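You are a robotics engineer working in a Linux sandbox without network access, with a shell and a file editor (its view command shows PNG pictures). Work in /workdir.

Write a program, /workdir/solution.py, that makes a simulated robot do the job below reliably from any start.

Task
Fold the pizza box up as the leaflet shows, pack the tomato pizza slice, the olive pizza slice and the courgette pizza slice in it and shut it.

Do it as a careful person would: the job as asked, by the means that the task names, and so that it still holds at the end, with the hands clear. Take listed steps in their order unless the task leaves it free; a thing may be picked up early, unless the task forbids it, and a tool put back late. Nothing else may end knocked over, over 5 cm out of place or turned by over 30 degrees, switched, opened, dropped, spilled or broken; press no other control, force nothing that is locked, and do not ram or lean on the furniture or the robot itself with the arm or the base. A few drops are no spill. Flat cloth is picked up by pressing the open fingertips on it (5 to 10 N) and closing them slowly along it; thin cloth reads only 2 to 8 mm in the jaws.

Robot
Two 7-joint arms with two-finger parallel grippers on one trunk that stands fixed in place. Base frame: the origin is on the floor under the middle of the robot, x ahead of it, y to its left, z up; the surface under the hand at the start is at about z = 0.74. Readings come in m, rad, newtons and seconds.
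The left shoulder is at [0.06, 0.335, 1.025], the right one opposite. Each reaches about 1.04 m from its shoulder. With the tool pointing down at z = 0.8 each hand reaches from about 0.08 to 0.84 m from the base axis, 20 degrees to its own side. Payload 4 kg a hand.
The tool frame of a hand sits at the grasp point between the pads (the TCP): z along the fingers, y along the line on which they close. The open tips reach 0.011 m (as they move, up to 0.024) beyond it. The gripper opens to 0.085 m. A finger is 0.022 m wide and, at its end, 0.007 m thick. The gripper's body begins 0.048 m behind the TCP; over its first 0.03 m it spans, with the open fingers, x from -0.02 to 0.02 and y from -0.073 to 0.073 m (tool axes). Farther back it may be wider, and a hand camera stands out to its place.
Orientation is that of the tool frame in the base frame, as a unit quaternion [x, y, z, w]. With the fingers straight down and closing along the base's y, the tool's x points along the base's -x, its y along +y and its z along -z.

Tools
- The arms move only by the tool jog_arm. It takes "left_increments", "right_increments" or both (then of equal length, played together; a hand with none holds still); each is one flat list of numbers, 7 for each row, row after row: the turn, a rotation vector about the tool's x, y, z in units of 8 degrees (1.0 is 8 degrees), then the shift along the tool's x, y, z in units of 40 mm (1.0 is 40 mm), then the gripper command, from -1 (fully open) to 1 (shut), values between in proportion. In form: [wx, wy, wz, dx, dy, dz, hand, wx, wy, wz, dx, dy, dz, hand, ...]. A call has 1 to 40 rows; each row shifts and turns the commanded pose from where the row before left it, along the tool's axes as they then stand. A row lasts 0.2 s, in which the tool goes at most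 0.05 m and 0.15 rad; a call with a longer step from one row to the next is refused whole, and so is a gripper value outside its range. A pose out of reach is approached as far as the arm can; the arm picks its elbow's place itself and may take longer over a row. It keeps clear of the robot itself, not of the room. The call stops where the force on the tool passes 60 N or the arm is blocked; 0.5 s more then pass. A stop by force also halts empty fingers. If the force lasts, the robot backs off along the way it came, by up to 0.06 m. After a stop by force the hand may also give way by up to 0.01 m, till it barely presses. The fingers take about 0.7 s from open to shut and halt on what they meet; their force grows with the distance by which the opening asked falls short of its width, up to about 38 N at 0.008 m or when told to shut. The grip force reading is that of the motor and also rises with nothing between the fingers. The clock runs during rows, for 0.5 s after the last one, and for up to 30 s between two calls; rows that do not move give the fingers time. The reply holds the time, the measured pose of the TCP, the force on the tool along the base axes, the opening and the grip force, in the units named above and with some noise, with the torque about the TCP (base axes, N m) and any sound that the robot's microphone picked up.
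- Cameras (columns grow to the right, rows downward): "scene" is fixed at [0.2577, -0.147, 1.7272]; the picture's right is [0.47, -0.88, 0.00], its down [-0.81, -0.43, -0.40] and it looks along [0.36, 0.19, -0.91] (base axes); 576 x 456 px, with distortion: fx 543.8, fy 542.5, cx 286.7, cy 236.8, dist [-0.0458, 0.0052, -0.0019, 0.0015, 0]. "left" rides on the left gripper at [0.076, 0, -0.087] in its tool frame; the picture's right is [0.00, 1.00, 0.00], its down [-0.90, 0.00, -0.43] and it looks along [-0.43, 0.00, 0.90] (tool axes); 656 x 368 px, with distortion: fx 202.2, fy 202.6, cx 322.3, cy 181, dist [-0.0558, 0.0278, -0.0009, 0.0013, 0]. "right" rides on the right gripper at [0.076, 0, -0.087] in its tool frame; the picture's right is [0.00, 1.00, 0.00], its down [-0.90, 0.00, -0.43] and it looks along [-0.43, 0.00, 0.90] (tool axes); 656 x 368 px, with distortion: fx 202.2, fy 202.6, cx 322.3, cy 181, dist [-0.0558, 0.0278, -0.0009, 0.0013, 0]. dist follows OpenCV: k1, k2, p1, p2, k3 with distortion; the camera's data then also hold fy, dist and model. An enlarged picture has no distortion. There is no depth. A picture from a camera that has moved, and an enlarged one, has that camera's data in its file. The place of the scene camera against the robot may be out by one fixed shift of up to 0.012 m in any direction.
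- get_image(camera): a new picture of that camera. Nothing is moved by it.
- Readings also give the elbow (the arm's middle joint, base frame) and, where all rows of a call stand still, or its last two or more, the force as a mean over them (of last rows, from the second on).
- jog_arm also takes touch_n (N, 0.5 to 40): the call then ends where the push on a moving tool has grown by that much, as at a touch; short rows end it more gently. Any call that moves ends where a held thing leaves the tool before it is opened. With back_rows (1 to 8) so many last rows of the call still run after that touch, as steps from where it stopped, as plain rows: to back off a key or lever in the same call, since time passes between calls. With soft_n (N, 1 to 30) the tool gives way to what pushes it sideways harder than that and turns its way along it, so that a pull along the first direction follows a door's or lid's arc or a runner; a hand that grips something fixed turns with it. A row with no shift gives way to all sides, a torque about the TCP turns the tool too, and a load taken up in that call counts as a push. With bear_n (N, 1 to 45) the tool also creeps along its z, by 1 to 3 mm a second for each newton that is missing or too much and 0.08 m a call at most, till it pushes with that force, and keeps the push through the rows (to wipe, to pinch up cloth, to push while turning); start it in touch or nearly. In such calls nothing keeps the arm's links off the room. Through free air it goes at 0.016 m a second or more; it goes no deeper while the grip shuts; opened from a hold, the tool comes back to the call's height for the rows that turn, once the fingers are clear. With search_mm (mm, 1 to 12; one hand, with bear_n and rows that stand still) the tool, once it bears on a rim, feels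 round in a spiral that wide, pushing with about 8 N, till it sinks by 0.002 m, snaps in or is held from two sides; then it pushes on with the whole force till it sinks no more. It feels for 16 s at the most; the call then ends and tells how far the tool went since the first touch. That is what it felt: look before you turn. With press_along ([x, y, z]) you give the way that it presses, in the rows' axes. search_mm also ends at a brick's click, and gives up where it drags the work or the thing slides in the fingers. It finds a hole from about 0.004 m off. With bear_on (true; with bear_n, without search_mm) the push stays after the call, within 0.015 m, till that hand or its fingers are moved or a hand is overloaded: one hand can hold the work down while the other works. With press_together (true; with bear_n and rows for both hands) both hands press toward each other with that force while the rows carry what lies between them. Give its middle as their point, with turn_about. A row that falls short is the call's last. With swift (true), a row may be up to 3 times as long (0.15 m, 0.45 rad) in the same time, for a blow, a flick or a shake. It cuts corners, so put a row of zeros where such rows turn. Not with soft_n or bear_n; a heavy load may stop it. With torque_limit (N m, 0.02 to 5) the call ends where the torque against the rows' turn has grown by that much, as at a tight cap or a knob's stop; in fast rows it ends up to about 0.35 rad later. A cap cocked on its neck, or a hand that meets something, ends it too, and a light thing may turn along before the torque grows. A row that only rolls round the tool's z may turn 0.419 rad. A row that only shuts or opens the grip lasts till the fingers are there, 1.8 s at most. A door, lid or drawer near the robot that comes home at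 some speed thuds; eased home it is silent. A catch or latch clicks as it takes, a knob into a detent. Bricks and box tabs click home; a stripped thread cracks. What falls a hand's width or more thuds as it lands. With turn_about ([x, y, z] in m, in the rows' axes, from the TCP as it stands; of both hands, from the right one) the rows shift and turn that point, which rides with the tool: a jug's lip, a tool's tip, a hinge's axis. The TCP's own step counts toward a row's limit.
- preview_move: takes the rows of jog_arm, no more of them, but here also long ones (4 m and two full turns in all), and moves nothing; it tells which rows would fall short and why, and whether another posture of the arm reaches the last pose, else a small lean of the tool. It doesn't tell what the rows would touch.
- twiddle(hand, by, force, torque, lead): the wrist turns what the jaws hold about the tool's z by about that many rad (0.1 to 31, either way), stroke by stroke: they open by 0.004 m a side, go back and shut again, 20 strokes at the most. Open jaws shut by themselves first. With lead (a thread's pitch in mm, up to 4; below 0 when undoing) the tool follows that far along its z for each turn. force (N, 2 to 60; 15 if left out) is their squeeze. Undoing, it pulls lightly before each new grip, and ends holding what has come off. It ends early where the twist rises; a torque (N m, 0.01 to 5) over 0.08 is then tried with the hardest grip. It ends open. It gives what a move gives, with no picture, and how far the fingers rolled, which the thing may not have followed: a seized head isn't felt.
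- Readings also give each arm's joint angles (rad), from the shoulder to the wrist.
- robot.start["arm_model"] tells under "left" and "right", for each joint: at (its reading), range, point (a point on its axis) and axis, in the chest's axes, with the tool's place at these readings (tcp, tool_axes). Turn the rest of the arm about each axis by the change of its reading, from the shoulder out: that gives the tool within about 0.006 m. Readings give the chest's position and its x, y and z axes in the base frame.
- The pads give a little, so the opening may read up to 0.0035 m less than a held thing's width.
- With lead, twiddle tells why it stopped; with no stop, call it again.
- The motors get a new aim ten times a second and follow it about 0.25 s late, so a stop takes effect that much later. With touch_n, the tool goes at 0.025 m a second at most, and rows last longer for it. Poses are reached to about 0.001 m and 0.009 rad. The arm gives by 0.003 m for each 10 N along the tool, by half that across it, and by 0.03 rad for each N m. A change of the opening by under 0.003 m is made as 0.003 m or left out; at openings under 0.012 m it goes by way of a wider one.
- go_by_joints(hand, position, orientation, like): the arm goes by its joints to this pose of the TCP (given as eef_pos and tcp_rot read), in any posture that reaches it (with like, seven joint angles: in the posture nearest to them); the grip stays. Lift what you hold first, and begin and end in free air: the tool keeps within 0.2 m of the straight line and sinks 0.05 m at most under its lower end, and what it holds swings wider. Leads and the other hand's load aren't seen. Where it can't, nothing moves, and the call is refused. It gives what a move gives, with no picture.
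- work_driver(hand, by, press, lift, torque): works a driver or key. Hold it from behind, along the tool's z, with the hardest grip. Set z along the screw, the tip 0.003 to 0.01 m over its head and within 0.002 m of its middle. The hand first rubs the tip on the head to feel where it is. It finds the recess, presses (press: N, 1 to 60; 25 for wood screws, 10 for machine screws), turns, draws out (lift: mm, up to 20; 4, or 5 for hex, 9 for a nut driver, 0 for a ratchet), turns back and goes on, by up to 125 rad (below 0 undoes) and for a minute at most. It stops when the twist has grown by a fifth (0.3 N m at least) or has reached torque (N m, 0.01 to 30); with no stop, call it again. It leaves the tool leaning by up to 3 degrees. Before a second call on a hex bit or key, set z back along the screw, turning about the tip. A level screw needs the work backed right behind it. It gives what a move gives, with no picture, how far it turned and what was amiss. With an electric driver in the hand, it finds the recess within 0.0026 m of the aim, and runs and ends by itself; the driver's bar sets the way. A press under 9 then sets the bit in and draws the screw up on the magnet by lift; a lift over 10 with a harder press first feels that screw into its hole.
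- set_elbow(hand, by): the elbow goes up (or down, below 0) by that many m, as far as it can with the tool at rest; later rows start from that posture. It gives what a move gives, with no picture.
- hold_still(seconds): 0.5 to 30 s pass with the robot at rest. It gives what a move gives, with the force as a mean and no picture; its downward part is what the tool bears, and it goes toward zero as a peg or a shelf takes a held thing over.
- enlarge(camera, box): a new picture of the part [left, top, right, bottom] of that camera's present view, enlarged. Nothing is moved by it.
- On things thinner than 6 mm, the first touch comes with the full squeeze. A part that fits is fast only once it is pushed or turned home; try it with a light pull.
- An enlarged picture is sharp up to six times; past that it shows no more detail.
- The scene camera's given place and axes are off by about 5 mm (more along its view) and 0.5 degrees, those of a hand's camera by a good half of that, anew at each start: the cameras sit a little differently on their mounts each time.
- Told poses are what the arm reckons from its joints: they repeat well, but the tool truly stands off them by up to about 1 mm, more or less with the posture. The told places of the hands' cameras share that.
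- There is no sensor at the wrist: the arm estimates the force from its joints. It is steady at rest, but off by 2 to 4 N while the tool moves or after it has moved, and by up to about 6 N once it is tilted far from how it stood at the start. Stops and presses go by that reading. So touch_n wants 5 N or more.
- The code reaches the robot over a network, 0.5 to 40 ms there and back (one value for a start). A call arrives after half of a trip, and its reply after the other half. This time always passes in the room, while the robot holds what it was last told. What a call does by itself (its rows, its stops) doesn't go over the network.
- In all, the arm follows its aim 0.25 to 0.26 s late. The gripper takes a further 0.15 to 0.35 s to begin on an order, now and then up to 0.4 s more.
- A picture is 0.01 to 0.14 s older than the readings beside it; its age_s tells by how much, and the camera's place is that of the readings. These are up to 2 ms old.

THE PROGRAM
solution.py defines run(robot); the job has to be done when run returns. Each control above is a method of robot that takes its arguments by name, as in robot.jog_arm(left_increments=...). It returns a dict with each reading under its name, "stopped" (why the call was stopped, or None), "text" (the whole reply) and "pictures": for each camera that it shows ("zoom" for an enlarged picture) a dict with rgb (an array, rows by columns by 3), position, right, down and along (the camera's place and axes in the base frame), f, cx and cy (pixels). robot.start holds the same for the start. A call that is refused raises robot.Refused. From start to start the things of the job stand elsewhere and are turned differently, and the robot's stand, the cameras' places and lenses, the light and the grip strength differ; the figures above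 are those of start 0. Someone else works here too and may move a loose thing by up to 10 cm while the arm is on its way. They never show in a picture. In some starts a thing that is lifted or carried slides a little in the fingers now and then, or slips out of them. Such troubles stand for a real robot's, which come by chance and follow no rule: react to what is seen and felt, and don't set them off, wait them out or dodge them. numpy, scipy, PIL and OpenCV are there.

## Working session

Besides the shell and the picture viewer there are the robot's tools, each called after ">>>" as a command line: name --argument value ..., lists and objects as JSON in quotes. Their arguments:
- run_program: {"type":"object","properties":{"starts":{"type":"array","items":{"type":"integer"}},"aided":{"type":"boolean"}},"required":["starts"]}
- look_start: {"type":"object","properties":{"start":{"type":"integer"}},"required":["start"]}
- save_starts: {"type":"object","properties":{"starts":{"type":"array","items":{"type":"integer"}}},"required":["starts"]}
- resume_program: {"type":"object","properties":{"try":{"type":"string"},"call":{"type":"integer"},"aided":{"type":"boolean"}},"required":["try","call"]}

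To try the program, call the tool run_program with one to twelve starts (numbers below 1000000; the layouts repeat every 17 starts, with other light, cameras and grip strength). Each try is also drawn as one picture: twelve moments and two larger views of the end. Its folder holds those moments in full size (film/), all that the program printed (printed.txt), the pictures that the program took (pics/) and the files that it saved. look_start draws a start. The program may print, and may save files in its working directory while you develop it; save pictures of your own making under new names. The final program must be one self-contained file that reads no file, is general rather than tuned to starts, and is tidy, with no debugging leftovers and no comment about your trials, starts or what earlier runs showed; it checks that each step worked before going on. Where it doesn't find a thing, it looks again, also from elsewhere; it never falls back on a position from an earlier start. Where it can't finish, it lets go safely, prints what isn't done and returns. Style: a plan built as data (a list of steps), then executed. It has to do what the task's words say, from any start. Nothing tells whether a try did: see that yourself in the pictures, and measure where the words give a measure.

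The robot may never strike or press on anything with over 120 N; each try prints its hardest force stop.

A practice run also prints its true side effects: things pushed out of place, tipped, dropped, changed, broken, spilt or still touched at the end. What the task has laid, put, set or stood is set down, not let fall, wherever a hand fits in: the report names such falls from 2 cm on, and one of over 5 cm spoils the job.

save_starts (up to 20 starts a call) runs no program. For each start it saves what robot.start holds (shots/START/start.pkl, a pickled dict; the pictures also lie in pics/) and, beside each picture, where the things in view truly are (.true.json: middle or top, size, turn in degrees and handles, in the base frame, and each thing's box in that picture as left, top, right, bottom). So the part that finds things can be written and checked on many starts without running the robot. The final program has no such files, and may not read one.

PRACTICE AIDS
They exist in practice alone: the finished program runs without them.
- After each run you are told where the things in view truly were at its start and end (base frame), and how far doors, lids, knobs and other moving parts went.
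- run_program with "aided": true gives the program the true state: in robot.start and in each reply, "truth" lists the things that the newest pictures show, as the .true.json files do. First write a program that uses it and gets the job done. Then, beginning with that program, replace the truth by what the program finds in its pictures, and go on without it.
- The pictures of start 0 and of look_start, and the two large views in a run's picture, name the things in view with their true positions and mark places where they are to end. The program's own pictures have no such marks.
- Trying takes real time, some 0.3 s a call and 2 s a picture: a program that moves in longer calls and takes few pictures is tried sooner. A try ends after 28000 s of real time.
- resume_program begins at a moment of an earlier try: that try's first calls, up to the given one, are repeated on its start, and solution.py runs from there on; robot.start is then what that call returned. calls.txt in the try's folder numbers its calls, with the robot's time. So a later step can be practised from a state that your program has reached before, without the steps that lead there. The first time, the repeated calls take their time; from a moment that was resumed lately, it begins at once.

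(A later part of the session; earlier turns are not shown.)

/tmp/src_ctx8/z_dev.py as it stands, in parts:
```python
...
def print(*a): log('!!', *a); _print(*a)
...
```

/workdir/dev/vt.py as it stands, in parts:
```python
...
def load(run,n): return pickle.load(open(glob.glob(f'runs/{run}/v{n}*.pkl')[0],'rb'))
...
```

```bash
cd /workdir; cat src/z_dev.py; cat runs/068_start2010/printed.txt | head -20; sed -n 230,300p runs/068_start2010/calls.txt | cut -c1-200
```

```text
# ================================================================ dev hooks
import pickle as _pk, sys as _sys, time as _time, base64 as _b64, traceback as _tb
_log = open('log.txt', 'a')
_print = print
def log(*a): _print(*a, file=_log, flush=True)
def print(*a): log('!!', *a); _print(*a)
def _f(v): return ','.join(f'{x:.0f}' for x in v)
TRUE_NAMES = {n: 'pizza box ' + n.replace('near', 'left').replace('far', 'right').replace('wing', 'lid wing').replace('flap', 'lid flap') for n in PANELS}
def _short(n): return ''.join(w[0] for w in n.split()) if n not in ('flap', 'far wing') else n[:2] + n[-1]


class Proxy:
    def __init__(s, robot):
        s.r, s.Refused, s.start, s.n, s.T, s.now = robot, robot.Refused, dict(robot.start), 0, {}, {}
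        s.shown, s.pics, s.last = {}, 0, robot.start
        s.note(robot.start)
    def note(s, r):
        if r.get('truth') is not None:
            s.now = {t['name']: t for t in r['truth']}; s.T.update(s.now)
    def __getattr__(s, name):
        def f(**k):
            s.n += 1
            r = getattr(s.r, name)(**k); s.note(r)
            if 'left_eef_pos' in r: s.last = r
            return r
        return f
    def truth(s):
        b = Box(); t = s.T.get('pizza box')
        if not t: return None
        b.origin[:2] = np.array(t['centre'][:2]) * 1000; b.yaw = t['yaw']
        pv = {'left side': (-91.5, 0), 'right side': (91.5, 0), 'front wall': (0, -81.5), 'back wall': (0, 81.5)}
        A, Q = [(0, 0)], [b.origin[:2].copy()]
        for k, v in pv.items():
            if 'pizza box ' + k in s.now: A.append(v); Q.append(np.array(s.now['pizza box ' + k]['pivot'][:2]) * 1000)
        if len(A) > 3:
            A = np.array(A) @ [1, 1j]; Q = np.array(Q) @ [1, 1j]; z = np.vdot(A - A.mean(), Q - Q.mean()); z /= abs(z); c = Q.mean() - z * A.mean()
            b.origin[:2] = c.real, c.imag; b.yaw = float(np.degrees(np.angle(z)))
        for n in PANELS:
            if TRUE_NAMES[n] in s.T: b.angle[n] = s.T[TRUE_NAMES[n]]['now']
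        return b
    def changes(s):
        b = s.truth()
        if b is None: return ''
        d = {_short(n): round(a) for n, a in b.angle.items()}; d['@'] = f'{_f(b.origin[:2])},{b.yaw:.0f}'
        if s.T['pizza box']['tilt']: d['@'] += f"t{s.T['pizza box']['tilt']}"
        for k in ('tomato', 'olive', 'courgette'):
            t = s.T.get(k + ' pizza slice')
            if t: d[k[:3]] = f"{_f(np.array(t['centre']) * 1000)},{t['yaw']:.0f},{t['tilt']}"
        o = ' '.join(f'{k}={v}' for k, v in d.items() if s.shown.get(k, 0) != v); s.shown.update(d); return o


_call = Rig.call
def _logged(self, control, **k):
    fr, where = _sys._getframe(1), []
    while fr and fr.f_code.co_name != '_perform':
        if 'self' not in fr.f_locals and fr.f_code.co_name not in ('perform', 'stand_by', 'roll'): where.append(f'{fr.f_code.co_name[:9]}:{fr.f_lineno}')
        fr = fr.f_back
    aim = dict(self.aim)
    try:
        _call(self, control, **k)
    finally:
        r = self.reading; o = f"{self.robot.n} {r['clock']:.0f}s {where[0] if where else ''}{'' if control == 'jog_arm' else ' ' + control[:4]}"
        for h in HANDS:
            F = self.box.axes.T @ r[f'{h}_ft_force']; e = self.box.axes.T @ (self.sensed(h).tcp - aim[h].tcp)
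            if f'{h}_increments' in k or k.get('hand') == h or (control == 'hold_still' and h == 'right' and r['right_opening'] > .02):
                o += f' {h[0].upper()}'
                if control == 'jog_arm' and (np.linalg.norm(e) > 1.5 or np.linalg.norm(F) > 4): o += f' e{_f(e)} F{_f(F)}'
                q = np.array(r[f'{h}_joint angles']); m = np.minimum(q - self.arms[h].low, self.arms[h].high - q)
                if m.min() < .12: o += f' q{m.argmin() + 1}!{m.min():.2f}'
                if r[f'{h}_finger_force'] > .5 and r[f'{h}_opening'] > .002: o += f" o{r[f'{h}_opening'] * 1000:.1f}/{r[f'{h}_finger_force']}"
        if r.get('heard'): o += f" HEARD {r['heard']}"
        log(o, '|', self.robot.changes())
        _pk.dump((self.robot.n, where, {a: b for a, b in r.items() if a not in ('pictures', 'text', 'truth', 'arm_model')}, {h: tuple(p) for h, p in aim.items()}, self.robot.now), open('data.pkl', 'ab'))
Rig.call = _logged
_move = Rig.move
def _split(self, hand, *poses, **options):
    if _sys._getframe(1).f_code.co_name in SPLIT:
        for i in range(0, len(poses), SPLIT[_sys._getframe(1).f_code.co_name]): _move(self, hand, *poses[i:i + SPLIT[_sys._getframe(1).f_code.co_name]], **options)
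    else: _move(self, hand, *poses, **options)
Rig.move = _split


def _diff(b, t, lim=2.0):
    if t is None: return ''
    o = t.from_world(b.origin)
    return f'ERR {o[0]:+.1f},{o[1]:+.1f},{b.yaw - t.yaw:+.1f} ' + ' '.join(f'{_short(n)}{b.angle[n] - t.angle[n]:+.0f}' for n in PANELS if abs(b.angle[n] - t.angle[n]) > lim)


_view, _look, _calibrate, _find_blank, _find_slices = Eyes.view, Eyes.look, Eyes.calibrate, Eyes.find_blank, find_slices
_PICS, _EYES = {}, []
def _save(s, tag, before, **more):
    robot = s.robot; t = robot.truth()
    _pk.dump(dict(tag=tag, n=robot.n, pictures=dict(_PICS), reading={k: v for k, v in s.rig.reading.items() if k not in ('pictures', 'text', 'truth', 'arm_model')},
                  truth=t and vars(t), belief=vars(before), after=vars(s.box), mounts=s.mounts, things=dict(robot.T), now=list(robot.now), **more), open(f'v{robot.n:03d}_{tag}.pkl', 'wb'))
    _PICS.clear()
def _view2(s, hand):
    v = _view(s, hand); _PICS[hand] = v.picture; _EYES[:] = [s]
    by = _sys._getframe(1).f_code.co_name
    if by in ('hover_over_slice', 'spot_slice'): _save(s, 'slice', s.box)
    if by == 'still_lies':
        L = _sys._getframe(1).f_locals; _save(s, 'low', s.box, centre=L['centre'], heading=L['heading'])
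        sc, _, pts = match_sauce(v, L['sauce'], 76, 2, [s.box.yaw + 90 + L['heading']]); b = np.unravel_index(sc.argmax(), sc.shape)
        log('  LOW', f"{sc[np.linalg.norm(pts - L['sauce'], axis=2) < 6].max():.2f} best {sc.max():.2f} at", _f((pts[b] - L['sauce']) @ turn(Z, s.box.yaw + L['heading'])))
    if by == 'note_grip': _save(s, 'grip', s.box)
    if by == 'slip':
        _save(s, 'held', s.box); h = s.rig.sensed('right')
        R = [cv2.minMaxLoc(cv2.matchTemplate(toppings(v, h, d, (62, 20)), s.gripped, cv2.TM_CCOEFF_NORMED)) for d in (0, 6, 18, 26, 40, 60)]
        log('  HELD', *[f'{r[1]:.2f}' for r in R], R[0][3][1] - 22, R[0][3][0] - 6)
    return v
_views = Eyes.views
def _views2(s):
    v = _views(s)
    by = _sys._getframe(1).f_code.co_name
    if by in ('survey', 'find_blank'): _save(s, by, s.box)
    return v
def _look2(s, bends=None):
    before, t0 = s.box.varied(), _time.process_time()
    ok = _look(s, bends); t0 = _time.process_time() - t0
    e, n = support(s.box, s.latest) if ok else (np.ones(len(PANELS)), np.zeros(len(PANELS)))
    moved = before.from_world(s.box.origin)
    log(f'{s.robot.n} LOOK', '' if ok else 'LOST', f'{t0:.1f}s {e.sum():.0f}:{n.sum() / e.sum():.2f} moved {moved[0]:.1f},{moved[1]:.1f},{s.box.yaw - before.yaw:.1f}',
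        *[f'{_short(k)}={s.box.angle[k]:.1f}({e[i]:.0f}:{n[i] / max(e[i], 1):.2f})' for i, k in enumerate(PANELS) if k in (bends or {})], _diff(s.box, s.robot.truth()))
    _save(s, 'look', before, bends=bends, ok=ok)
    return ok
def _calibrate2(s, far, views):
    _calibrate(s, far, views)
    log('CALIB', _f(s.box.origin), f'{s.box.yaw:.1f}', _diff(s.box, s.robot.truth()), 'edge', s.table.edge, 'best', s.table.best_place(s.box), 'loose', len(s.loose), {h: m.round(1).tolist() for h, m in s.mounts.items()})
def _find_blank2(s):
    v = _find_blank(s); log('BLANK', _f(s.box.origin), s.box.yaw, _diff(s.box, s.robot.truth())); return v
def find_slices(view, box):
    found = _find_slices(view, box); o = []
    for p in found:
        c = box.from_world(p.centre); o.append(f"{max(p.likeness, key=p.likeness.get)[:3]}@{_f(c)},{wrapped(p.yaw - box.yaw - 90, 180):.0f}")
        T = [t for k, t in _EYES[0].robot.T.items() if k.endswith('slice')] if _EYES else []
        if T:
            t = min(T, key=lambda t: np.linalg.norm(np.array(t['centre']) * 1000 - p.centre)); d = (p.centre + 10 * Z - np.array(t['centre']) * 1000) @ turn(Z, t['yaw'])
            o[-1] += f"[{t['name'][:3]} {_f(d)},{wrapped(p.yaw - t['yaw'], 180):.0f}]"
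    line = 'SLICES ' + ' '.join(o)
    if line != globals().get('_LASTS'): log(line)
    globals()['_LASTS'] = line
    return found
Eyes.view, Eyes.views, Eyes.look, Eyes.calibrate, Eyes.find_blank = _view2, _views2, _look2, _calibrate2, _find_blank2


def _state(job):
    h, e = job.rig.hold, job.eyes
    return dict(n=job.rig.robot.n, box=vars(job.box), aim={k: tuple(p) for k, p in job.rig.aim.items()}, hold=h and (h.hand, h.spot, tuple(h.aim), h.give),
                mounts=e.mounts, loose=[tuple(p) for p in e.loose], table=e.table and vars(e.table), T=job.rig.robot.T,
                start={k: job.rig.robot.start[k] for k in ('arm_model', 'chest axes', 'chest position')})


_perform, _run = perform, run
def perform(job, step):
    if _sys._getframe(1).f_code.co_name != 'run':
        log('== 1 reslide'); return _perform(job, step)
    index = _sys._getframe(1).f_locals['index']
    if RESUME and index < RESUME['index']: return True
    if index > LAST: return False
    if RESUME and index == RESUME['index']:
        R = RESUME; vars(job.box).update(R['box']); job.rig.aim = {k: Pose(*p) for k, p in R['aim'].items()}
        job.rig.hold = R['hold'] and Hold(R['hold'][0], R['hold'][1], Pose(*R['hold'][2]), R['hold'][3])
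        job.eyes.mounts, job.eyes.loose = R['mounts'], [Slice(*p) for p in R['loose']]; job.eyes.table = Table.__new__(Table); vars(job.eyes.table).update(R['table'])
        job.eyes.look()
    _pk.dump(dict(_state(job), index=index), open(f'state{index:02d}.pkl', 'wb'))
    globals()['TRIES'] = globals()['HALTS'] = ONCE or TRIES
    log(f'== {index} {step.name} (call {job.rig.robot.n})')
    ok = _perform(job, step)
    _pk.dump(dict(_state(job), index=index + ok), open(f'state{index + 1 if ok else 99:02d}.pkl', 'wb'))
    return ok


def run(robot):
    proxy = Proxy(robot)
    if RESUME:
        proxy.start.update(RESUME['start']); proxy.n = RESUME['n']; proxy.T = {**RESUME['T'], **proxy.now}
    try:
        _run(proxy)
    except Exception:
        log(_tb.format_exc()); raise
    log('cpu', round(_time.process_time()))
230 486.1 s jog_arm
231 487.4 s jog_arm
232 488.5 s jog_arm
233 488.5 s get_image
234 488.5 s get_image
235 491.1 s go_by_joints
236 492.6 s jog_arm
237 493.9 s jog_arm
238 501.8 s go_by_joints
239 501.8 s get_image
240 501.8 s get_image
241 503.5 s jog_arm
242 504.8 s jog_arm
243 504.8 s get_image
244 504.8 s get_image
245 510.9 s jog_arm
246 514.0 s jog_arm
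247 517.9 s jog_arm
248 517.9 s get_image
249 517.9 s get_image
250 525.7 s go_by_joints
251 532.0 s jog_arm
252 536.0 s jog_arm
253 540.0 s jog_arm
254 540.0 s get_image
255 540.0 s get_image
256 543.8 s go_by_joints
257 545.5 s jog_arm
258 550.0 s jog_arm
259 554.1 s jog_arm
260 561.6 s hold_still
261 565.1 s jog_arm
262 569.8 s jog_arm
263 570.7 s jog_arm
264 572.0 s jog_arm
265 579.3 s go_by_joints
266 581.0 s jog_arm
267 581.0 s get_image
268 581.0 s get_image
269 594.1 s go_by_joints
270 601.2 s go_by_joints
271 602.9 s jog_arm
272 602.9 s get_image
273 602.9 s get_image
274 606.4 s jog_arm
275 607.7 s jog_arm
276 607.7 s get_image
277 607.7 s get_image
278 611.3 s jog_arm
279 615.8 s jog_arm
280 620.0 s jog_arm
281 627.5 s hold_still
282 631.0 s jog_arm
283 635.7 s jog_arm
284 636.6 s jog_arm
285 637.9 s jog_arm
286 645.9 s go_by_joints
287 647.4 s jog_arm
288 647.4 s get_image
289 647.4 s get_image
290 659.2 s go_by_joints
291 667.1 s go_by_joints
292 668.6 s jog_arm
293 668.6 s get_image
294 668.7 s get_image
295 670.4 s jog_arm
296 671.6 s jog_arm
297 671.6 s get_image
298 671.7 s get_image
299 675.3 s jog_arm
300 679.8 s jog_arm
```

```bash
cd /workdir; cat dev/v.py; ls runs/068_start2010/film; python3 - <<'E'
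import pickle,numpy as np
f=open('runs/068_start2010/data.pkl','rb')
while True:
    try: n,w,r,aim,now=pickle.load(f)
    except EOFError: break
    if 238<=n<=268 or 274<=n<=283 or 295<=n<=303:
        print(n,w[:1],'R',np.round(np.array(r['right_eef_pos'])*1000,1),'aim',np.round(aim['right'][0],1),'F',r['right_ft_force'],'| L',np.round(np.array(r['left_eef_pos'])*1000,1),r['left_ft_force'],r.get('heard'))
E
```

```text
"""v.py RUN glob cams -> /tmp/a.png"""
import sys,glob,pickle,cv2,numpy as np,os
d=sorted(glob.glob('/workdir/runs/*'))[-1] if sys.argv[1]=='-' else glob.glob(f'/workdir/runs/{sys.argv[1]}*')[0]
fs=[f for pat in sys.argv[2].split(',') for f in sorted(glob.glob(f'{d}/v{pat}*.pkl'))]; cams=sys.argv[3].split(',') if len(sys.argv)>3 else ['left','right','zoom']
W=int(os.environ.get('W',500)); N=int(os.environ.get('N',3)); H=int(W*(.79 if cams==['zoom'] else .57)); ims=[]
for f in fs:
    P=pickle.load(open(f,'rb'))['pictures']
    for c in cams:
        o=np.zeros((H,W,3),'u1')
        if c in P:
            i=P[c]['rgb'][...,::-1]; k=min(W/i.shape[1],H/i.shape[0]); i=cv2.resize(i,None,fx=k,fy=k,interpolation=cv2.INTER_AREA); o[:i.shape[0],:i.shape[1]]=i[:H,:W]
        cv2.putText(o,os.path.basename(f)[:4]+c[0],(4,14),0,0.5,(0,0,255),1); ims.append(o)
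while len(ims)%N: ims.append(ims[0]*0)
cv2.imwrite('/tmp/a.png',np.vstack([np.hstack(ims[i:i+N]) for i in range(0,len(ims),N)]))
00_0s.png
01_38s.png
02_69s.png
03_112s.png
04_165s.png
05_212s.png
06_297s.png
07_368s.png
08_511s.png
09_711s.png
10_790s.png
11_879s.png
238 ['hold_down:1104'] R [430.  105.7 919. ] aim [499.2 346.9 867.2] F [-2.3, -0.4, -0.8] | L [462.7 536.2 887.3] [1.0, -0.1, -1.8] None
241 ['hold_down:1106'] R [426.6 107.1 820.1] aim [427.3 107.8 819.9] F [-2.5, 0.3, -1.0] | L [462.7 536.3 887.4] [0.9, 0.3, -2.1] None
242 ['hold_down:1106'] R [426.2 107.3 817.2] aim [424.8 105.  804.6] F [-4.4, -1.1, 19.7] | L [462.4 536.1 887.5] [0.9, 0.2, -2.2] None
245 ['lift_lid:1409'] R [424.6 103.5 804.8] aim [424.8 105.  804.6] F [-1.5, -2.7, -2.0] | L [464.6 386.5 895.1] [1.8, 3.3, -4.0] None
246 ['lift_lid:1411'] R [424.7 105.2 804.6] aim [424.8 105.  804.6] F [-1.6, -0.8, 0.4] | L [463.9 508.9 824.8] [2.4, 1.1, -3.3] None
247 ['lift_lid:1412'] R [424.7 105.2 804.6] aim [424.8 105.  804.6] F [-2.7, -1.6, 0.5] | L [ 499.8  427.5 1014.7] [-0.7, 0.3, -1.1] None
250 ['lift_lid:1407'] R [424.7 105.2 804.6] aim [424.8 105.  804.6] F [-2.1, -1.2, -0.3] | L [442.9 475.5 886.8] [1.0, 0.9, -0.8] None
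251 ['lift_lid:1409'] R [424.8 105.  804.6] aim [424.8 105.  804.6] F [-1.9, -1.1, -0.5] | L [458.9 309.7 902. ] [1.5, 3.5, -4.0] None
252 ['lift_lid:1411'] R [424.8 105.  804.6] aim [424.8 105.  804.6] F [-2.0, -0.8, -0.8] | L [445.7 445.5 825.3] [1.8, 2.5, -2.9] None
253 ['lift_lid:1412'] R [424.8 104.9 804.7] aim [424.8 105.  804.6] F [-2.2, -0.6, -0.5] | L [ 488.4  368.2 1014.5] [-1.1, 0.8, -1.3] None
256 ['raise_bac:1418'] R [424.7 104.9 804.7] aim [424.8 105.  804.6] F [-2.0, -0.6, -0.6] | L [434.1 453.5 886.9] [0.6, 0.9, -1.2] None
257 ['raise_bac:1420'] R [424.8 104.8 804.7] aim [424.8 105.  804.6] F [-2.2, -0.7, -0.4] | L [439.2 413.7 772.2] [2.2, 2.7, -1.5] None
258 ['raise_bac:1421'] R [424.8 104.8 804.7] aim [424.8 105.  804.6] F [-2.1, -0.6, -0.4] | L [460.7 252.4 784.9] [2.6, 4.1, -1.7] None
259 ['raise_bac:1423'] R [425.9 100.8 805.4] aim [424.8 105.  804.6] F [-3.7, -8.2, 1.6] | L [479.  146.1 862.6] [-0.2, 15.3, 9.5] None
260 ['raise_bac:1425'] R [425.9 100.8 805.4] aim [424.8 105.  804.6] F [-3.6, -8.1, 1.6] | L [479.2 145.9 862.6] [0.1, 14.9, 9.3] None
261 ['raise_bac:1426'] R [424.6 104.8 804.7] aim [424.8 105.  804.6] F [-1.7, 0.9, -0.4] | L [462.  245.9 812.3] [1.7, 1.0, -2.6] None
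262 ['raise_bac:1428'] R [424.5 104.8 804.7] aim [424.8 105.  804.6] F [-0.9, 1.3, -0.3] | L [ 484.   348.2 1014.8] [0.1, 0.8, -1.7] None
263 ['raise_bac:1429'] R [424.6 104.6 809. ] aim [424.5 104.8 808.7] F [-0.4, 0.3, -1.9] | L [ 484.   348.3 1014.9] [0.3, 0.8, -1.6] None
264 ['raise_bac:1429'] R [423.9 104.6 905.2] aim [424.5 104.8 904.7] F [-2.2, 0.7, -0.5] | L [ 484.   348.3 1014.7] [0.6, 0.4, -1.1] None
265 ['raise_bac:1429'] R [548.   10.3 908.9] aim [424.5 104.8 904.7] F [-1.1, -0.1, 0.9] | L [ 483.9  348.4 1014.8] [0.1, 1.8, -1.1] None
266 ['raise_bac:1429'] R [547.6  11.1 909.1] aim [548.1  10.8 908.8] F [-0.9, 0.4, 0.5] | L [ 483.9  348.3 1014.8] [0.2, 1.8, -1.2] None
274 ['hold_down:1106'] R [ 508.3 -105.8  819.6] aim [ 508.6 -106.   819.9] F [-2.3, 0.4, 0.4] | L [433.5 324.6 887.7] [1.8, 0.5, -1.4] None
275 ['hold_down:1106'] R [ 508.3 -106.3  817.4] aim [ 505.8 -107.1  807.4] F [-2.9, -0.5, 19.0] | L [433.3 324.6 887.8] [1.6, 0.6, -1.4] None
278 ['raise_bac:1420'] R [ 508.3 -106.2  817.4] aim [ 505.8 -107.1  807.4] F [-2.9, -0.6, 19.4] | L [445.1 290.  772.3] [1.9, 2.7, -1.5] None
279 ['raise_bac:1421'] R [ 508.3 -106.2  817.4] aim [ 505.8 -107.1  807.4] F [-2.8, -0.4, 19.2] | L [485.6 133.  785.7] [2.2, 4.3, -1.3] None
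280 ['raise_bac:1423'] R [ 506.7 -107.3  807.6] aim [ 505.8 -107.1  807.4] F [-1.1, 0.4, 0.4] | L [514.2  22.9 856.2] [0.3, 2.1, -0.7] None
281 ['raise_bac:1425'] R [ 506.6 -107.3  807.6] aim [ 505.8 -107.1  807.4] F [-1.2, 0.4, 0.5] | L [513.9  23.5 855.2] [-0.3, 1.9, -1.2] None
282 ['raise_bac:1426'] R [ 506.6 -107.3  807.6] aim [ 505.8 -107.1  807.4] F [-1.2, 0.4, 0.4] | L [487.5 126.5 812.4] [2.9, 1.2, -2.1] None
283 ['raise_bac:1428'] R [ 506.6 -107.4  807.6] aim [ 505.8 -107.1  807.4] F [-1.1, 0.5, 0.3] | L [ 496.9  230.5 1014.5] [-0.5, 1.4, -1.9] None
295 ['hold_down:1106'] R [ 541.5 -134.9  819.4] aim [ 541.7 -134.8  819.9] F [-1.8, -0.4, 0.0] | L [410.  275.4 887.5] [1.8, -0.1, -1.7] None
296 ['hold_down:1106'] R [ 539.3 -137.1  811.2] aim [ 538.4 -136.7  806.1] F [-1.8, -0.5, 9.4] | L [410.  275.4 887.5] [1.9, 0.1, -2.4] None
299 ['raise_bac:1420'] R [ 539.3 -137.   811.2] aim [ 538.4 -136.7  806.1] F [-2.1, -1.7, 10.8] | L [431.4 237.5 772.7] [2.3, 3.4, -0.6] None
300 ['raise_bac:1421'] R [ 539.4 -136.9  811.2] aim [ 538.4 -136.7  806.1] F [-2.0, -1.6, 10.6] | L [492.8  87.2 785.3] [2.0, 5.8, -0.1] None
301 ['raise_bac:1423'] R [ 541.1 -140.8  811.3] aim [ 538.4 -136.7  806.1] F [-1.6, -5.7, 9.8] | L [536.7 -12.9 860.6] [-1.7, 14.0, 7.5] None
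302 ['raise_bac:1425'] R [ 541.1 -140.7  811.3] aim [ 538.4 -136.7  806.1] F [-1.7, -5.5, 9.9] | L [537.2 -17.  859.9] [1.3, 7.2, 4.8] None
303 ['raise_bac:1426'] R [ 541.  -138.8  811.3] aim [ 538.4 -136.7  806.1] F [-1.5, -2.5, 9.6] | L [495.3  80.9 812.2] [3.2, 0.6, -1.1] None
```

```bash
cd /workdir; for r in runs/068_start20*; do echo $r; awk '/^== 17/{p=1} /^== 19/{p=0} p' $r/log.txt | grep -E "LOOK|hold_down:1106 R e|lift_lid:1409|raise_bac:1423|!!" | cut -c1-120; done
```

```text
runs/068_start2006
241 LOOK  0.2s 670:0.74 moved -1.8,2.3,-0.7 
243 511s hold_down:1106 R e2,2,12 F-0,-2,23 | 
245 LOOK  0.2s 492:0.81 moved 0.8,0.4,0.5 
246 517s lift_lid:1409 L e1,1,1 F0,2,4 | 
250 LOOK  1.0s 797:0.75 moved 0.9,0.0,0.3 l=15.0(45:0.22) 
254 539s raise_bac:1423 L e0,1,0 F-2,3,3 | 
263 LOOK  0.5s 690:0.75 moved 1.0,-0.7,0.0 bw=42.5(21:0.71) l=17.5(38:0.94) 
runs/068_start2007
!! lift the lid off the table: go_by_joints was refused: it found no way there; nothing moved
233 LOOK  0.4s 891:0.73 moved -0.2,0.6,-0.5 l=0.6(64:0.84) 
238 LOOK  0.2s 668:0.80 moved -0.5,0.5,0.0 
240 515s hold_down:1106 R e2,2,14 F-0,-2,17 | 
242 LOOK  0.2s 500:0.85 moved 0.2,-0.1,0.1 
243 521s lift_lid:1409 L | 
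247 LOOK  0.9s 800:0.78 moved 0.2,-0.1,-0.1 l=15.0(52:0.51) 
251 542s raise_bac:1423 L | 
260 LOOK  4.9s 684:0.80 moved -0.8,-0.9,0.1 bw=41.3(24:0.48) l=20.3(38:0.94) 
runs/068_start2008
237 LOOK  0.2s 672:0.79 moved -0.1,1.0,-0.0 
239 522s hold_down:1106 R e2,2,11 F-0,1,19 | 
241 LOOK  0.2s 500:0.81 moved -0.0,0.2,0.2 
242 528s lift_lid:1409 L e0,1,1 F4,2,4 | 
246 LOOK  0.9s 800:0.81 moved 3.1,0.8,0.4 l=13.0(44:0.37) 
250 550s raise_bac:1423 L | 
259 LOOK  0.5s 686:0.83 moved 1.7,0.8,0.0 bw=42.0(20:0.73) l=19.4(38:0.92) 
runs/068_start2009
240 LOOK  0.2s 658:0.75 moved -2.5,1.8,-0.6 
242 513s hold_down:1106 R e1,1,7 F-3,-4,12 | 
244 LOOK  0.2s 482:0.81 moved 3.5,0.8,0.7 
245 519s lift_lid:1409 L e1,2,1 F-1,5,0 | 
249 LOOK  1.1s 800:0.78 moved 2.0,-0.3,0.2 l=11.3(44:0.40) 
253 542s raise_bac:1423 L e0,1,-0 F-1,5,0 | 
262 LOOK  0.5s 731:0.83 moved 0.9,-2.1,-0.4 bw=41.9(22:0.63) l=14.5(38:0.94) 
runs/068_start2010
240 LOOK  0.2s 666:0.76 moved -2.2,1.5,-0.6 
242 505s hold_down:1106 R e1,2,13 F-4,-1,20 | 
244 LOOK  0.2s 514:0.85 moved 0.6,0.6,0.1 
245 511s lift_lid:1409 L e0,-1,0 F2,3,-4 | 
249 LOOK  4.4s 712:0.71 moved 16.2,-55.8,5.6 l=7.6(79:0.69) 
251 532s lift_lid:1409 L e0,0,-1 F2,3,-4 | 
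255 LOOK  1.0s 706:0.71 moved 2.3,-19.1,1.9 l=11.1(53:0.46) 
259 554s raise_bac:1423 L e4,6,8 F2,15,10 | 
268 LOOK  9.8s 764:0.55 moved 33.8,-115.9,7.7 bw=9.8(63:0.61) l=6.8(92:0.43) 
273 LOOK  2.0s 535:0.50 moved -3.5,-6.3,-0.3 
275 608s hold_down:1106 R e3,0,10 F-3,0,19 | 
277 LOOK  1.9s 374:0.58 moved 0.6,8.5,-0.6 
280 620s raise_bac:1423 L e1,-0,2 F1,2,-1 | 
289 LOOK  8.4s 888:0.72 moved 21.2,-32.0,8.8 bw=13.4(69:0.62) l=39.6(88:0.73) 
294 LOOK  0.2s 470:0.76 moved -3.1,-0.4,-0.7 
296 672s hold_down:1106 R e1,-1,5 F-2,0,9 | 
298 LOOK  1.8s 328:0.59 moved 3.0,-4.0,-0.1 
301 684s raise_bac:1423 L e2,4,6 F4,14,8 | 
310 LOOK  8.2s 794:0.71 moved 3.0,-6.6,-0.5 bw=32.2(76:0.80) l=37.9(128:0.80) 
runs/068_start2011
241 LOOK  0.2s 660:0.78 moved 0.7,-1.2,-0.1 
243 525s hold_down:1106 R e2,3,13 F-3,3,19 | 
245 LOOK  0.2s 500:0.86 moved -0.4,0.5,0.1 
246 531s lift_lid:1409 L | 
250 LOOK  1.0s 784:0.78 moved 0.6,-0.3,0.2 l=16.5(44:0.44) 
254 554s raise_bac:1423 L | 
263 LOOK  4.9s 639:0.77 moved 0.7,-1.6,-0.1 bw=45.5(20:0.29) l=16.2(38:0.91) 
runs/068_start2012
230 LOOK  0.2s 649:0.77 moved -3.1,-0.7,-0.3 
232 502s hold_down:1106 R e3,3,13 F-1,-1,19 | 
234 LOOK  0.2s 480:0.82 moved -0.1,-0.3,0.2 
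235 509s lift_lid:1409 L e0,0,1 F4,6,3 | 
239 LOOK  0.9s 786:0.76 moved 0.3,0.1,-0.1 l=15.3(44:0.40) 
243 530s raise_bac:1423 L e0,1,-0 F1,3,3 | 
252 LOOK  5.3s 662:0.78 moved 2.8,0.8,0.9 bw=43.1(20:0.39) l=19.2(38:0.91) 
runs/068_start2013
230 LOOK  0.2s 680:0.79 moved -2.7,3.0,-0.7 
232 504s hold_down:1106 R e2,3,13 F-1,-2,24 | 
234 LOOK  0.2s 521:0.80 moved 0.4,1.5,0.0 
235 510s lift_lid:1409 L | 
239 LOOK  1.1s 842:0.69 moved 2.7,0.1,0.4 l=9.8(48:0.42) 
241 528s lift_lid:1409 L e0,1,1 F1,3,3 | 
245 LOOK  1.0s 874:0.65 moved -0.5,0.0,-0.1 l=21.3(72:0.26) 
249 550s raise_bac:1423 L | 
258 LOOK  5.0s 728:0.78 moved 0.3,-4.9,0.3 bw=38.6(41:0.54) l=21.6(56:0.73) 
runs/068_start2014
231 LOOK  0.2s 664:0.77 moved -2.4,-0.6,-0.2 
233 505s hold_down:1106 R e2,2,13 F0,0,17 | 
235 LOOK  0.2s 503:0.80 moved 0.7,0.4,0.2 
236 511s lift_lid:1409 L | 
240 LOOK  1.0s 794:0.77 moved 0.4,-0.3,-0.1 l=15.2(44:0.43) 
244 533s raise_bac:1423 L | 
253 LOOK  0.5s 674:0.81 moved 0.8,-1.5,0.3 bw=42.2(24:0.58) l=19.0(38:0.94) 
runs/068_start2015
231 LOOK  0.2s 656:0.78 moved -1.1,0.9,-0.3 
233 507s hold_down:1106 R e2,2,13 F3,-2,20 | 
235 LOOK  0.2s 491:0.84 moved 0.3,0.5,0.2 
236 513s lift_lid:1409 L e1,1,1 F-1,4,3 | 
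240 LOOK  0.9s 802:0.79 moved 0.2,-0.2,-0.1 l=14.6(49:0.46) 
244 535s raise_bac:1423 L | 
253 LOOK  0.5s 668:0.83 moved 0.2,-1.4,0.5 bw=39.2(17:0.64) l=22.1(38:0.95) 
runs/068_start2016
220 LOOK  0.2s 664:0.76 moved -1.8,0.4,-0.2 
222 496s hold_down:1106 R e3,3,12 F1,-3,18 | 
224 LOOK  0.2s 507:0.81 moved 0.4,0.2,0.1 
225 502s lift_lid:1409 L e1,2,1 F-0,4,2 | 
229 LOOK  1.0s 798:0.79 moved 0.6,-0.3,0.0 l=11.3(46:0.41) 
233 525s raise_bac:1423 L | 
242 LOOK  0.5s 686:0.81 moved 1.0,-1.1,0.2 bw=43.7(19:0.60) l=15.4(38:0.92) 
runs/068_start2017
230 LOOK  0.2s 672:0.76 moved -1.2,2.2,-0.4 
232 505s hold_down:1106 R e-0,2,10 F1,1,15 | 
234 LOOK  1.8s 500:0.60 moved 0.4,-5.3,0.3 
235 513s lift_lid:1409 L e1,0,0 F-1,3,3 | 
239 LOOK  1.0s 803:0.72 moved 3.3,5.1,0.4 l=18.2(44:0.27) 
243 535s raise_bac:1423 L e0,-0,0 F2,3,2 | 
252 LOOK  0.5s 668:0.78 moved 3.9,-0.6,0.3 bw=42.4(20:0.71) l=19.6(38:0.92) 
```

```bash
cd /workdir; cat src/a_geom.py; W=656 N=2 python3 dev/v.py 068_start2010 240,244,249 left,right
```

```text
"""Folds a pizza box from its flat blank, packs three pizza slices in it and shuts it.

Lengths are in mm and angles in degrees, except joint angles. The box frame has its origin on the
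table under the middle of the box's base, with y toward the lid, x across the box (from its near
side to its far side, as the robot sees it) and z up.
"""
from contextlib import suppress
from itertools import product
from typing import Callable, NamedTuple

import cv2
import numpy as np
from scipy.spatial.transform import Rotation

X, Y, Z = np.eye(3)
TABLE = 740.0
MIDDLE = (550.0, 100.0)  # of the part of the table that both hands reach
HANDS = ('left', 'right')


class Halt(Exception):
    """The present step cannot go on as planned."""


# ---------------------------------------------------------------- geometry

def turn(axis, angle):
    return cv2.Rodrigues(np.radians(angle) * np.asarray(axis, float))[0]


def sincos(angle):
    return np.sin(np.radians(angle)), np.cos(np.radians(angle))


def wrapped(angle, period=360):
    return (angle + period / 2) % period - period / 2


def arc(first, last, step):
    """Evenly spaced values from first to last, at most a step apart."""
    return np.linspace(first, last, int(np.ceil(abs(last - first) / step)) + 1)


# ---------------------------------------------------------------- the box

CARD = 3.0
SLICE_WIDTH = 42
SIDES = {'near': -1, 'far': 1}
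ENDS = {'front': -1, 'back': 1}
LOCKED = {'front wall': 89.5, 'wall top': 93.5, 'inner wall': 86}  # the angles with the tabs in their slots


class Panel(NamedTuple):
    """A piece of the flat blank. It folds about a crease through `hinge`, square to `out`."""
    parent: str
    hinge: tuple
    out: tuple
    outline: list


def mirrored(half):
    return half + [(-x, y) for x, y in reversed(half)]


def cut_blank():
    panels = {
        'base': Panel('', (0, 0), (0, 1), mirrored([(91.5, -81.5), (91.5, 81.5)])),
        'front wall': Panel('base', (0, -81.5), (0, -1), mirrored([(93, -132.6), (93, -81.5)])),
        'wall top': Panel('front wall', (0, -132.6), (0, -1), mirrored([(89, -139.3), (89, -132.6)])),
        'inner wall': Panel('wall top', (0, -139.3), (0, -1), mirrored([(86, -188), (89, -139.3)])),
        'back wall': Panel('base', (0, 81.5), (0, 1), mirrored([(92.5, 81.5), (92.5, 132.6)])),
        'lid': Panel('back wall', (0, 132.6), (0, 1), mirrored([(88, 132.6), (88, 285.5)])),
        'flap': Panel('lid', (0, 285.5), (0, 1), mirrored([(83, 285.5), (71, 329.5)])),
    }
    wall = [(91.5, -79), (143, -79), (143, 79), (91.5, 79)]
    ear = [(94.5, 78.2), (141, 78.2), (141, 117), (131, 137.5), (94.5, 137.5)]
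    wing = [(87, 139.5), (96.5, 142.6), (105.2, 147.8), (117, 162), (130.2, 186), (130.2, 263.3), (87, 280)]
    for side, sx in SIDES.items():
        panels[f'{side} side'] = Panel('base', (sx * 91.5, 0), (sx, 0), [(sx * x, y) for x, y in wall])
        panels[f'{side} wing'] = Panel('lid', (sx * 87, 0), (sx, 0), [(sx * x, y) for x, y in wing])
        for end, sy in ENDS.items():
            panels[f'{side} {end} ear'] = Panel(f'{side} side', (0, sy * 78.2), (0, sy),
                                                [(sx * x, sy * y) for x, y in ear])
    return panels


PANELS = cut_blank()


def over_base(point):
    """Whether a point in the box frame is within the box's walls."""
    return (np.abs(point[:2]) < 90).all()


class Box:
    """What is known of the box: where it lies and how far each panel is folded."""

    def __init__(self):
        self.origin = np.array([*MIDDLE, TABLE])
        self.yaw = 0.0
        self.angle = dict.fromkeys(PANELS, 0.0)

    @property
    def axes(self):
        return turn(Z, self.yaw)

    @property
    def locked(self):
        return self.angle['front wall'] >= 82 and self.angle['wall top'] >= 75

    def to_world(self, points):
        return np.asarray(points, float) @ self.axes.T + self.origin

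    def from_world(self, points):
        return (np.asarray(points, float) - self.origin) @ self.axes

    def varied(self, shift=(0, 0), yaw=0.0, angles=None):
        other = Box()
        other.origin, other.yaw = self.origin + np.r_[shift, 0], self.yaw + yaw
        other.angle = {**self.angle, **(angles or {})}
        return other

    def frames(self):
        """The turns and the shifts that take each panel's points in the flat blank to the base frame."""
        frames = {'': (self.axes, self.origin)}
        for name, panel in PANELS.items():
            rot, shift = frames[panel.parent]
            hinge = np.array([*panel.hinge, CARD / 2])
            folded = rot @ turn((panel.out[1], -panel.out[0], 0), self.angle[name])
            frames[name] = (folded, rot @ hinge + shift - folded @ hinge)
        return tuple(map(np.array, zip(*map(frames.get, PANELS))))

    def outlines(self):
        return [np.array([(x, y, CARD / 2) for x, y in panel.outline]) @ rot.T + shift
                for panel, rot, shift in zip(PANELS.values(), *self.frames())]


# ---------------------------------------------------------------- the hands

FULL_GAP = 85.0
PAD_HALF_WIDTH = 11.0
TIP_THICKNESS = 7.0
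SHUT_FINGERS = np.array([(sx * PAD_HALF_WIDTH, sy * np.interp(up, [0, 10, 30, 50], [7, 13, 14, 30]), -up)
                         for up in range(0, 51, 2) for sx in (1, -1) for sy in (1, -1)])


class Pose(NamedTuple):
    """A place of the TCP, the tool's axes and the gripper's opening."""
    tcp: np.ndarray
    rot: np.ndarray
    gap: float = 0.0

    def moved(self, shift):
        return self._replace(tcp=self.tcp + shift)

    def raised(self, height):
        return self.moved(Z * height)

    def backed(self, distance):
        return self.moved(-self.rot[:, 2] * distance)

    def opened(self, gap):
        return self._replace(gap=gap)

    @property
    def tip(self):
        return self.tcp + self.rot[:, 2] * finger_length(self.gap)


def tool(spin, lean_x=0, lean_y=0):
    """Fingers down, spun about z and then leaned. At spin 0 the camera is on the -x side."""
    return turn(X, lean_x) @ turn(Y, lean_y) @ turn(Z, spin) @ np.diag([-1.0, 1.0, -1.0])


def finger_length(gap):
    """How far the fingertips stand out beyond the TCP; the fingers swing on a linkage."""
    return np.sqrt(57.5 ** 2 - (gap / 2 - 5.7) ** 2) - 33


def tip_at(point, rot, gap=0.0):
    """The pose with the middle of the fingertips at a point."""
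    return Pose(np.asarray(point, float) - rot[:, 2] * finger_length(gap), rot, gap)


def to_edge(rot, way):
    """From the middle of the fingertips to the one of their two narrow edges that faces a way."""
    return rot[:, 0] * PAD_HALF_WIDTH * np.sign(rot[:, 0] @ way)


def edge_at(point, rot, way, gap=0.0):
    """The pose with the fingertips' narrow edge that faces a way at a point."""
    return tip_at(np.asarray(point, float) - to_edge(rot, way), rot, gap)


def pad_at(point, rot, way, gap):
    """The pose with the pad's tip of the finger that lies toward a way at a point."""
    return tip_at(np.asarray(point, float) - rot[:, 1] * gap / 2 * np.sign(rot[:, 1] @ way), rot, gap)


def resting_on(point, rot):
    """The pose in which the shut fingertips just touch a level surface, centred over a point of it."""
    return tip_at(np.asarray(point, float) - Z * (SHUT_FINGERS @ rot[2]).min(), rot)
```

View /workdir/runs/068_start2010/film/08_511s.png

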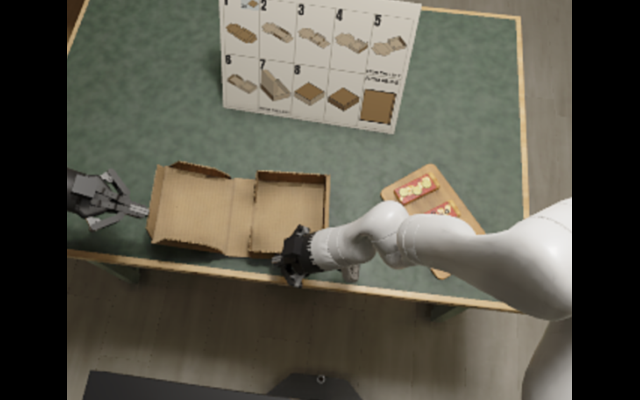

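View /tmp/a.png

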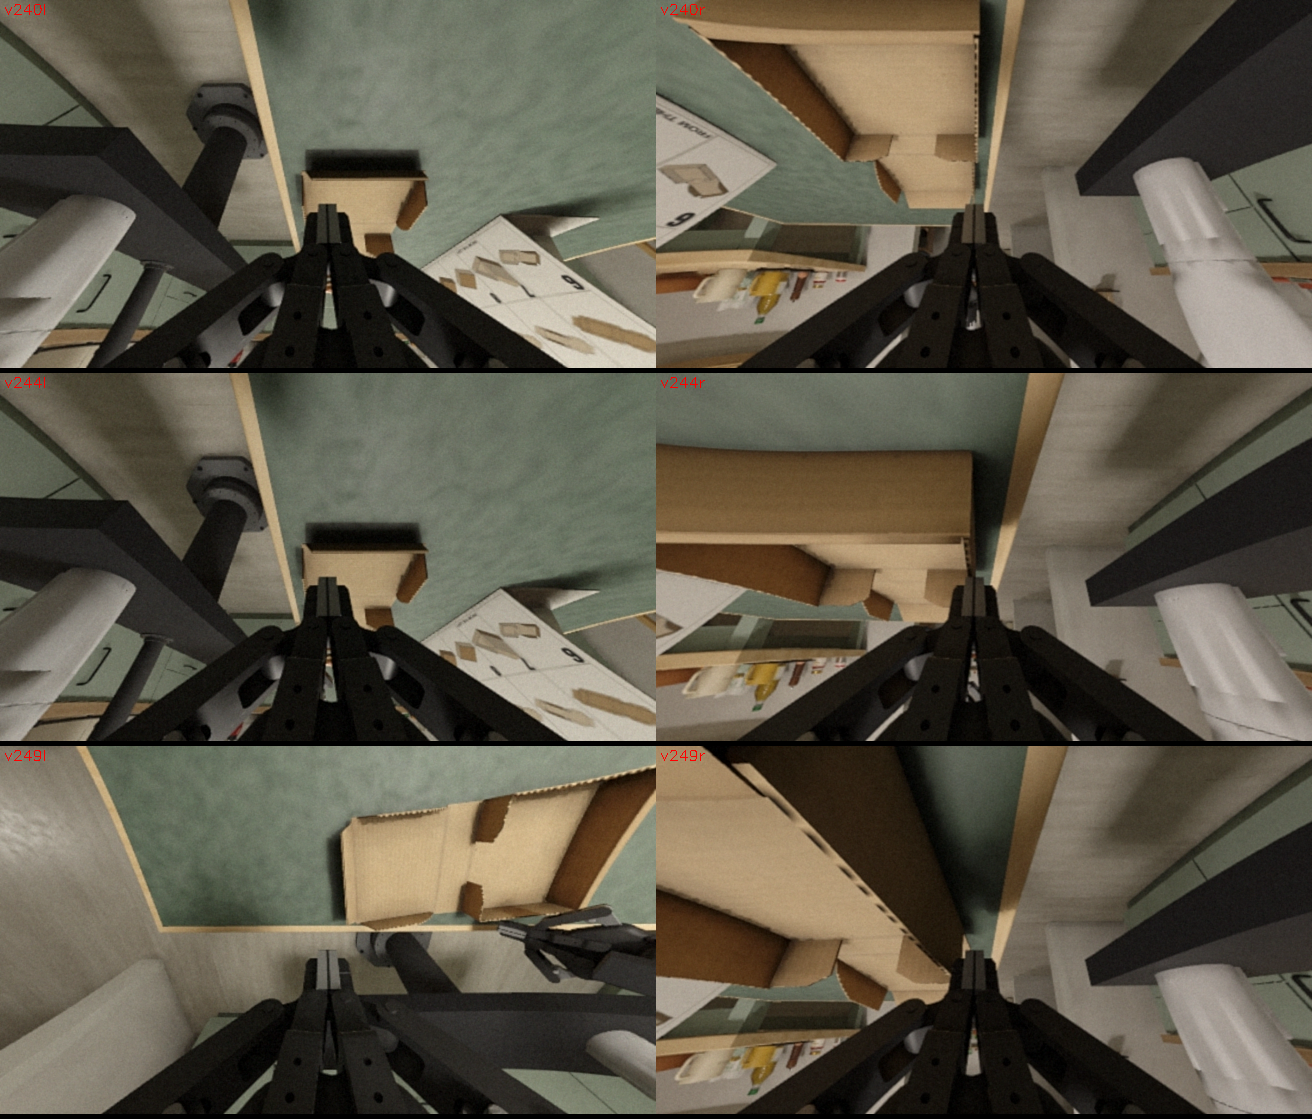

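```bash
cd /workdir; grep -n -B3 -A8 "refused" runs/068_start2007/log.txt | cut -c1-160; cat src/c4_eyes.py; grep -n "hold\b\|\.hold\|lift_off\|hold_down\|\.pin(" src/*.py | grep -v z_dev
```

```text
218-226 485s hold_down:1104 R | 
219-227 486s hold_down:1104 R e1,1,-0 F1,-4,-2 | 
220-228 486s hold_down:1104 go_b R | 
221:!! lift the lid off the table: go_by_joints was refused: it found no way there; nothing moved
222-229 490s run:1800 go_b L | 
223-230 496s run:1800 go_b R | 
224-231 497s run:1800 R | 
225-233 LOOK  0.4s 891:0.73 moved -0.2,0.6,-0.5 l=0.6(64:0.84) 
226-== 1 reslide
227-234 502s lift_lid:1407 go_b L | 
228-235 510s hold_down:1104 go_b R | 
229-236 512s hold_down:1104 R | 
# ---------------------------------------------------------------- keeping track

class Eyes:
    """Keeps what is known of the box, the table and the slices in step with what the cameras show."""

    def __init__(self, robot, rig, box):
        self.robot, self.rig, self.box = robot, rig, box
        self.mounts = {hand: np.zeros(6) for hand in HANDS}
        self.table = None
        self.latest = []
        self.loose = []
        self.gripped = None

    def picture(self, camera):
        return self.robot.get_image(camera=camera)['pictures'][camera]

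    def view(self, hand):
        other = self.rig.sensed('left' if hand == 'right' else 'right')
        return View(self.picture(hand), self.mounts[hand]).hide_hands(self.rig.sensed(hand).gap, other)

    def views(self):
        return [self.view(hand) for hand in HANDS]

    def adopt(self, box):
        self.box.origin, self.box.yaw = box.origin, box.yaw
        self.box.angle.update(box.angle | LOCKED if box.locked else box.angle)

    def find_blank(self):
        """Finds the blank roughly, anywhere on the table. Gives the hands' views."""
        views = self.views()
        score, box = search_box(self.box, [*views, View(self.picture('scene'), np.zeros(6))], range(-60, 61, 3))
        if score < 0.2:
            raise Halt('the blank is not in view')
        self.adopt(box)
        return views

    def calibrate(self, far_views, views):
        """Fits the blank and the cameras' mounts to close views, and maps the table."""
        _, box = search_box(self.box, views, range(-30, 31, 3))
        box = refine(box, views, {}, (25, 18, 9, 4, 3, 2.5), list(self.mounts.values()))
        if min(share_seen(box, [view]) for view in views) < 0.6:
            for mount in self.mounts.values():
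                mount[:] = 0
            raise Halt('the views of the blank do not agree')
        self.adopt(box)
        self.table = Table(box, views + far_views)
        for view in far_views + views:
            self.loose = max(self.loose_in(view), self.loose, key=len)

    def look(self, bends=None):
        """Finds the box anew, and tells whether that has worked.

        `bends` names the panels that have been worked on, with the angles at which they should now rest.
        """
        bends, views = bends or {}, self.views()
        spreads = {PANELS[name].parent: 4 for name in bends if 'ear' in name} | dict.fromkeys(bends, 8)
        seeds = [self.box.varied(angles=bends), self.box] if bends else [self.box]

        def best_of(*boxes):
            return max(boxes, key=lambda option: merit(option, views))

        def fitted(starts):
            return best_of(*[refine(start, views, free) for start in starts for free in [spreads, {}][not bends:]])

        box = fitted(seeds)
        if share_seen(box, views) < 0.62:
            box = best_of(box, fitted([search_about(seed, views) for seed in seeds]))
        if any(share_seen(box, views, name) < 0.6 for name in bends):
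            box = best_of(box, refine(scan_angles(box, views, bends), views, spreads, (4, 3, 2.5)))
        if share_seen(box, views) < 0.45:
            box = best_of(box, fitted([search_about(search_box(seed, views, range(-42, 43, 6))[1], views, ())
                                       for seed in seeds]))
        if share_seen(box, views) < 0.45 or support(box, views)[1].sum() < 80:
            return False
        self.adopt(box)
        self.latest = views
        return True

    def inside(self, piece):
        return over_base(self.box.from_world(piece.centre))

    def loose_in(self, view):
        """The slices that a view shows well outside the box.

        Glare can hide the toppings, so what earlier views have shown of a slice's kind still counts.
        """
        seen = [piece for piece in find_slices(view, self.box)
                if (np.abs(self.box.from_world(piece.centre)[:2]) > 105).any()]
        for piece, known in product(seen, self.loose):
            if np.linalg.norm(piece.centre - known.centre) < 25:
                piece.likeness.update({kind: like + known.likeness[kind] for kind, like in piece.likeness.items()})
        return seen

    def packed(self):
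        """The slices in the box, at the right hand's latest look at it."""
        return [piece for piece in find_slices(self.latest[1], self.box) if self.inside(piece)]

    def still_lies(self, centre, heading):
        """Whether the right hand, close above, sees a slice with a centre and a heading in the box frame."""
        sauce = self.box.to_world(centre) + Z * SAUCE_HEIGHT
        scores, _, points = match_sauce(self.view('right'), sauce, 76, 2, [self.box.yaw + 90 + heading])
        best = np.unravel_index(scores.argmax(), scores.shape)
        return scores[np.linalg.norm(points - sauce, axis=2) < 6].max() > max(0.3, 0.7 * scores[best])

    def note_grip(self):
        """Remembers how the slice between the right fingers looks."""
        self.gripped = toppings(self.view('right'), self.rig.sensed('right'), 0, (40, 14))

    def slip(self):
        """How far the slice has slid along the fingers since it was gripped."""
        view, hand, fits = self.view('right'), self.rig.sensed('right'), []
        for drop in (0, 6, 18, 26, 40, 60):
            strip = toppings(view, hand, drop, (62, 20))
            _, score, _, (_, row) = cv2.minMaxLoc(cv2.matchTemplate(strip, self.gripped, cv2.TM_CCOEFF_NORMED))
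            fits.append((score, drop, row - (len(strip) - len(self.gripped)) / 2))
        score, drop, slid = max(fits)
        if score < 0.5 or drop > 10:
            raise Halt('the slice has slipped in the fingers or out of them')
        return slid
src/b_rig.py:100:        self.hold = None
src/b_rig.py:155:        self.hold = None
src/b_rig.py:186:            hand, _, aim, give = self.hold
src/b_rig.py:238:        self.hold = Hold(hand, spot, self.aim[hand], give)
src/b_rig.py:240:    def lift_off(self, hand, height):
src/b_rig.py:245:        if self.hold and self.hold.hand == hand:
src/b_rig.py:246:            self.hold = None
src/b_rig.py:263:        self.hold = None
src/d_steps.py:67:    if job.rig.hold and job.rig.hold.hand == hand:
src/d_steps.py:68:        job.rig.lift_off(hand, 100)
src/d_steps.py:72:def hold_down(job, hand, spot, rot, force):
src/d_steps.py:73:    hold = job.rig.hold
src/d_steps.py:74:    if hold and (hold.hand, hold.spot) == (hand, spot):
src/d_steps.py:79:    job.rig.pin(hand, spot, rot, force)
src/d_steps.py:202:    hold_down(job, *BASE_BY_RIGHT)
src/d_steps.py:210:    hand, station, hold = (('left', OVER_BACK_WALL, BASE_BY_RIGHT) if end == 'back'
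src/d_steps.py:213:    hold_down(job, *hold)
src/d_steps.py:269:    hold_down(job, *BASE_BY_LEFT)
src/d_steps.py:292:    hold_down(job, *BASE_BY_LEFT)
src/d_steps.py:321:        rig.lift_off('right', 50)
src/d_steps.py:323:    rig.lift_off('left', 70)
src/d_steps.py:329:    hold_down(job, 'right', (x, 215, CARD), turn(Z, heading) @ tool(270, lean), 24)
src/d_steps.py:381:    hold_down(job, *WALL_BY_RIGHT)
src/d_steps.py:392:    hold_down(job, *WALL_BY_RIGHT)
src/d_steps.py:500:    """Closes the fingers on a slice no more than it takes to hold it, since it dents. Gives their opening."""
```

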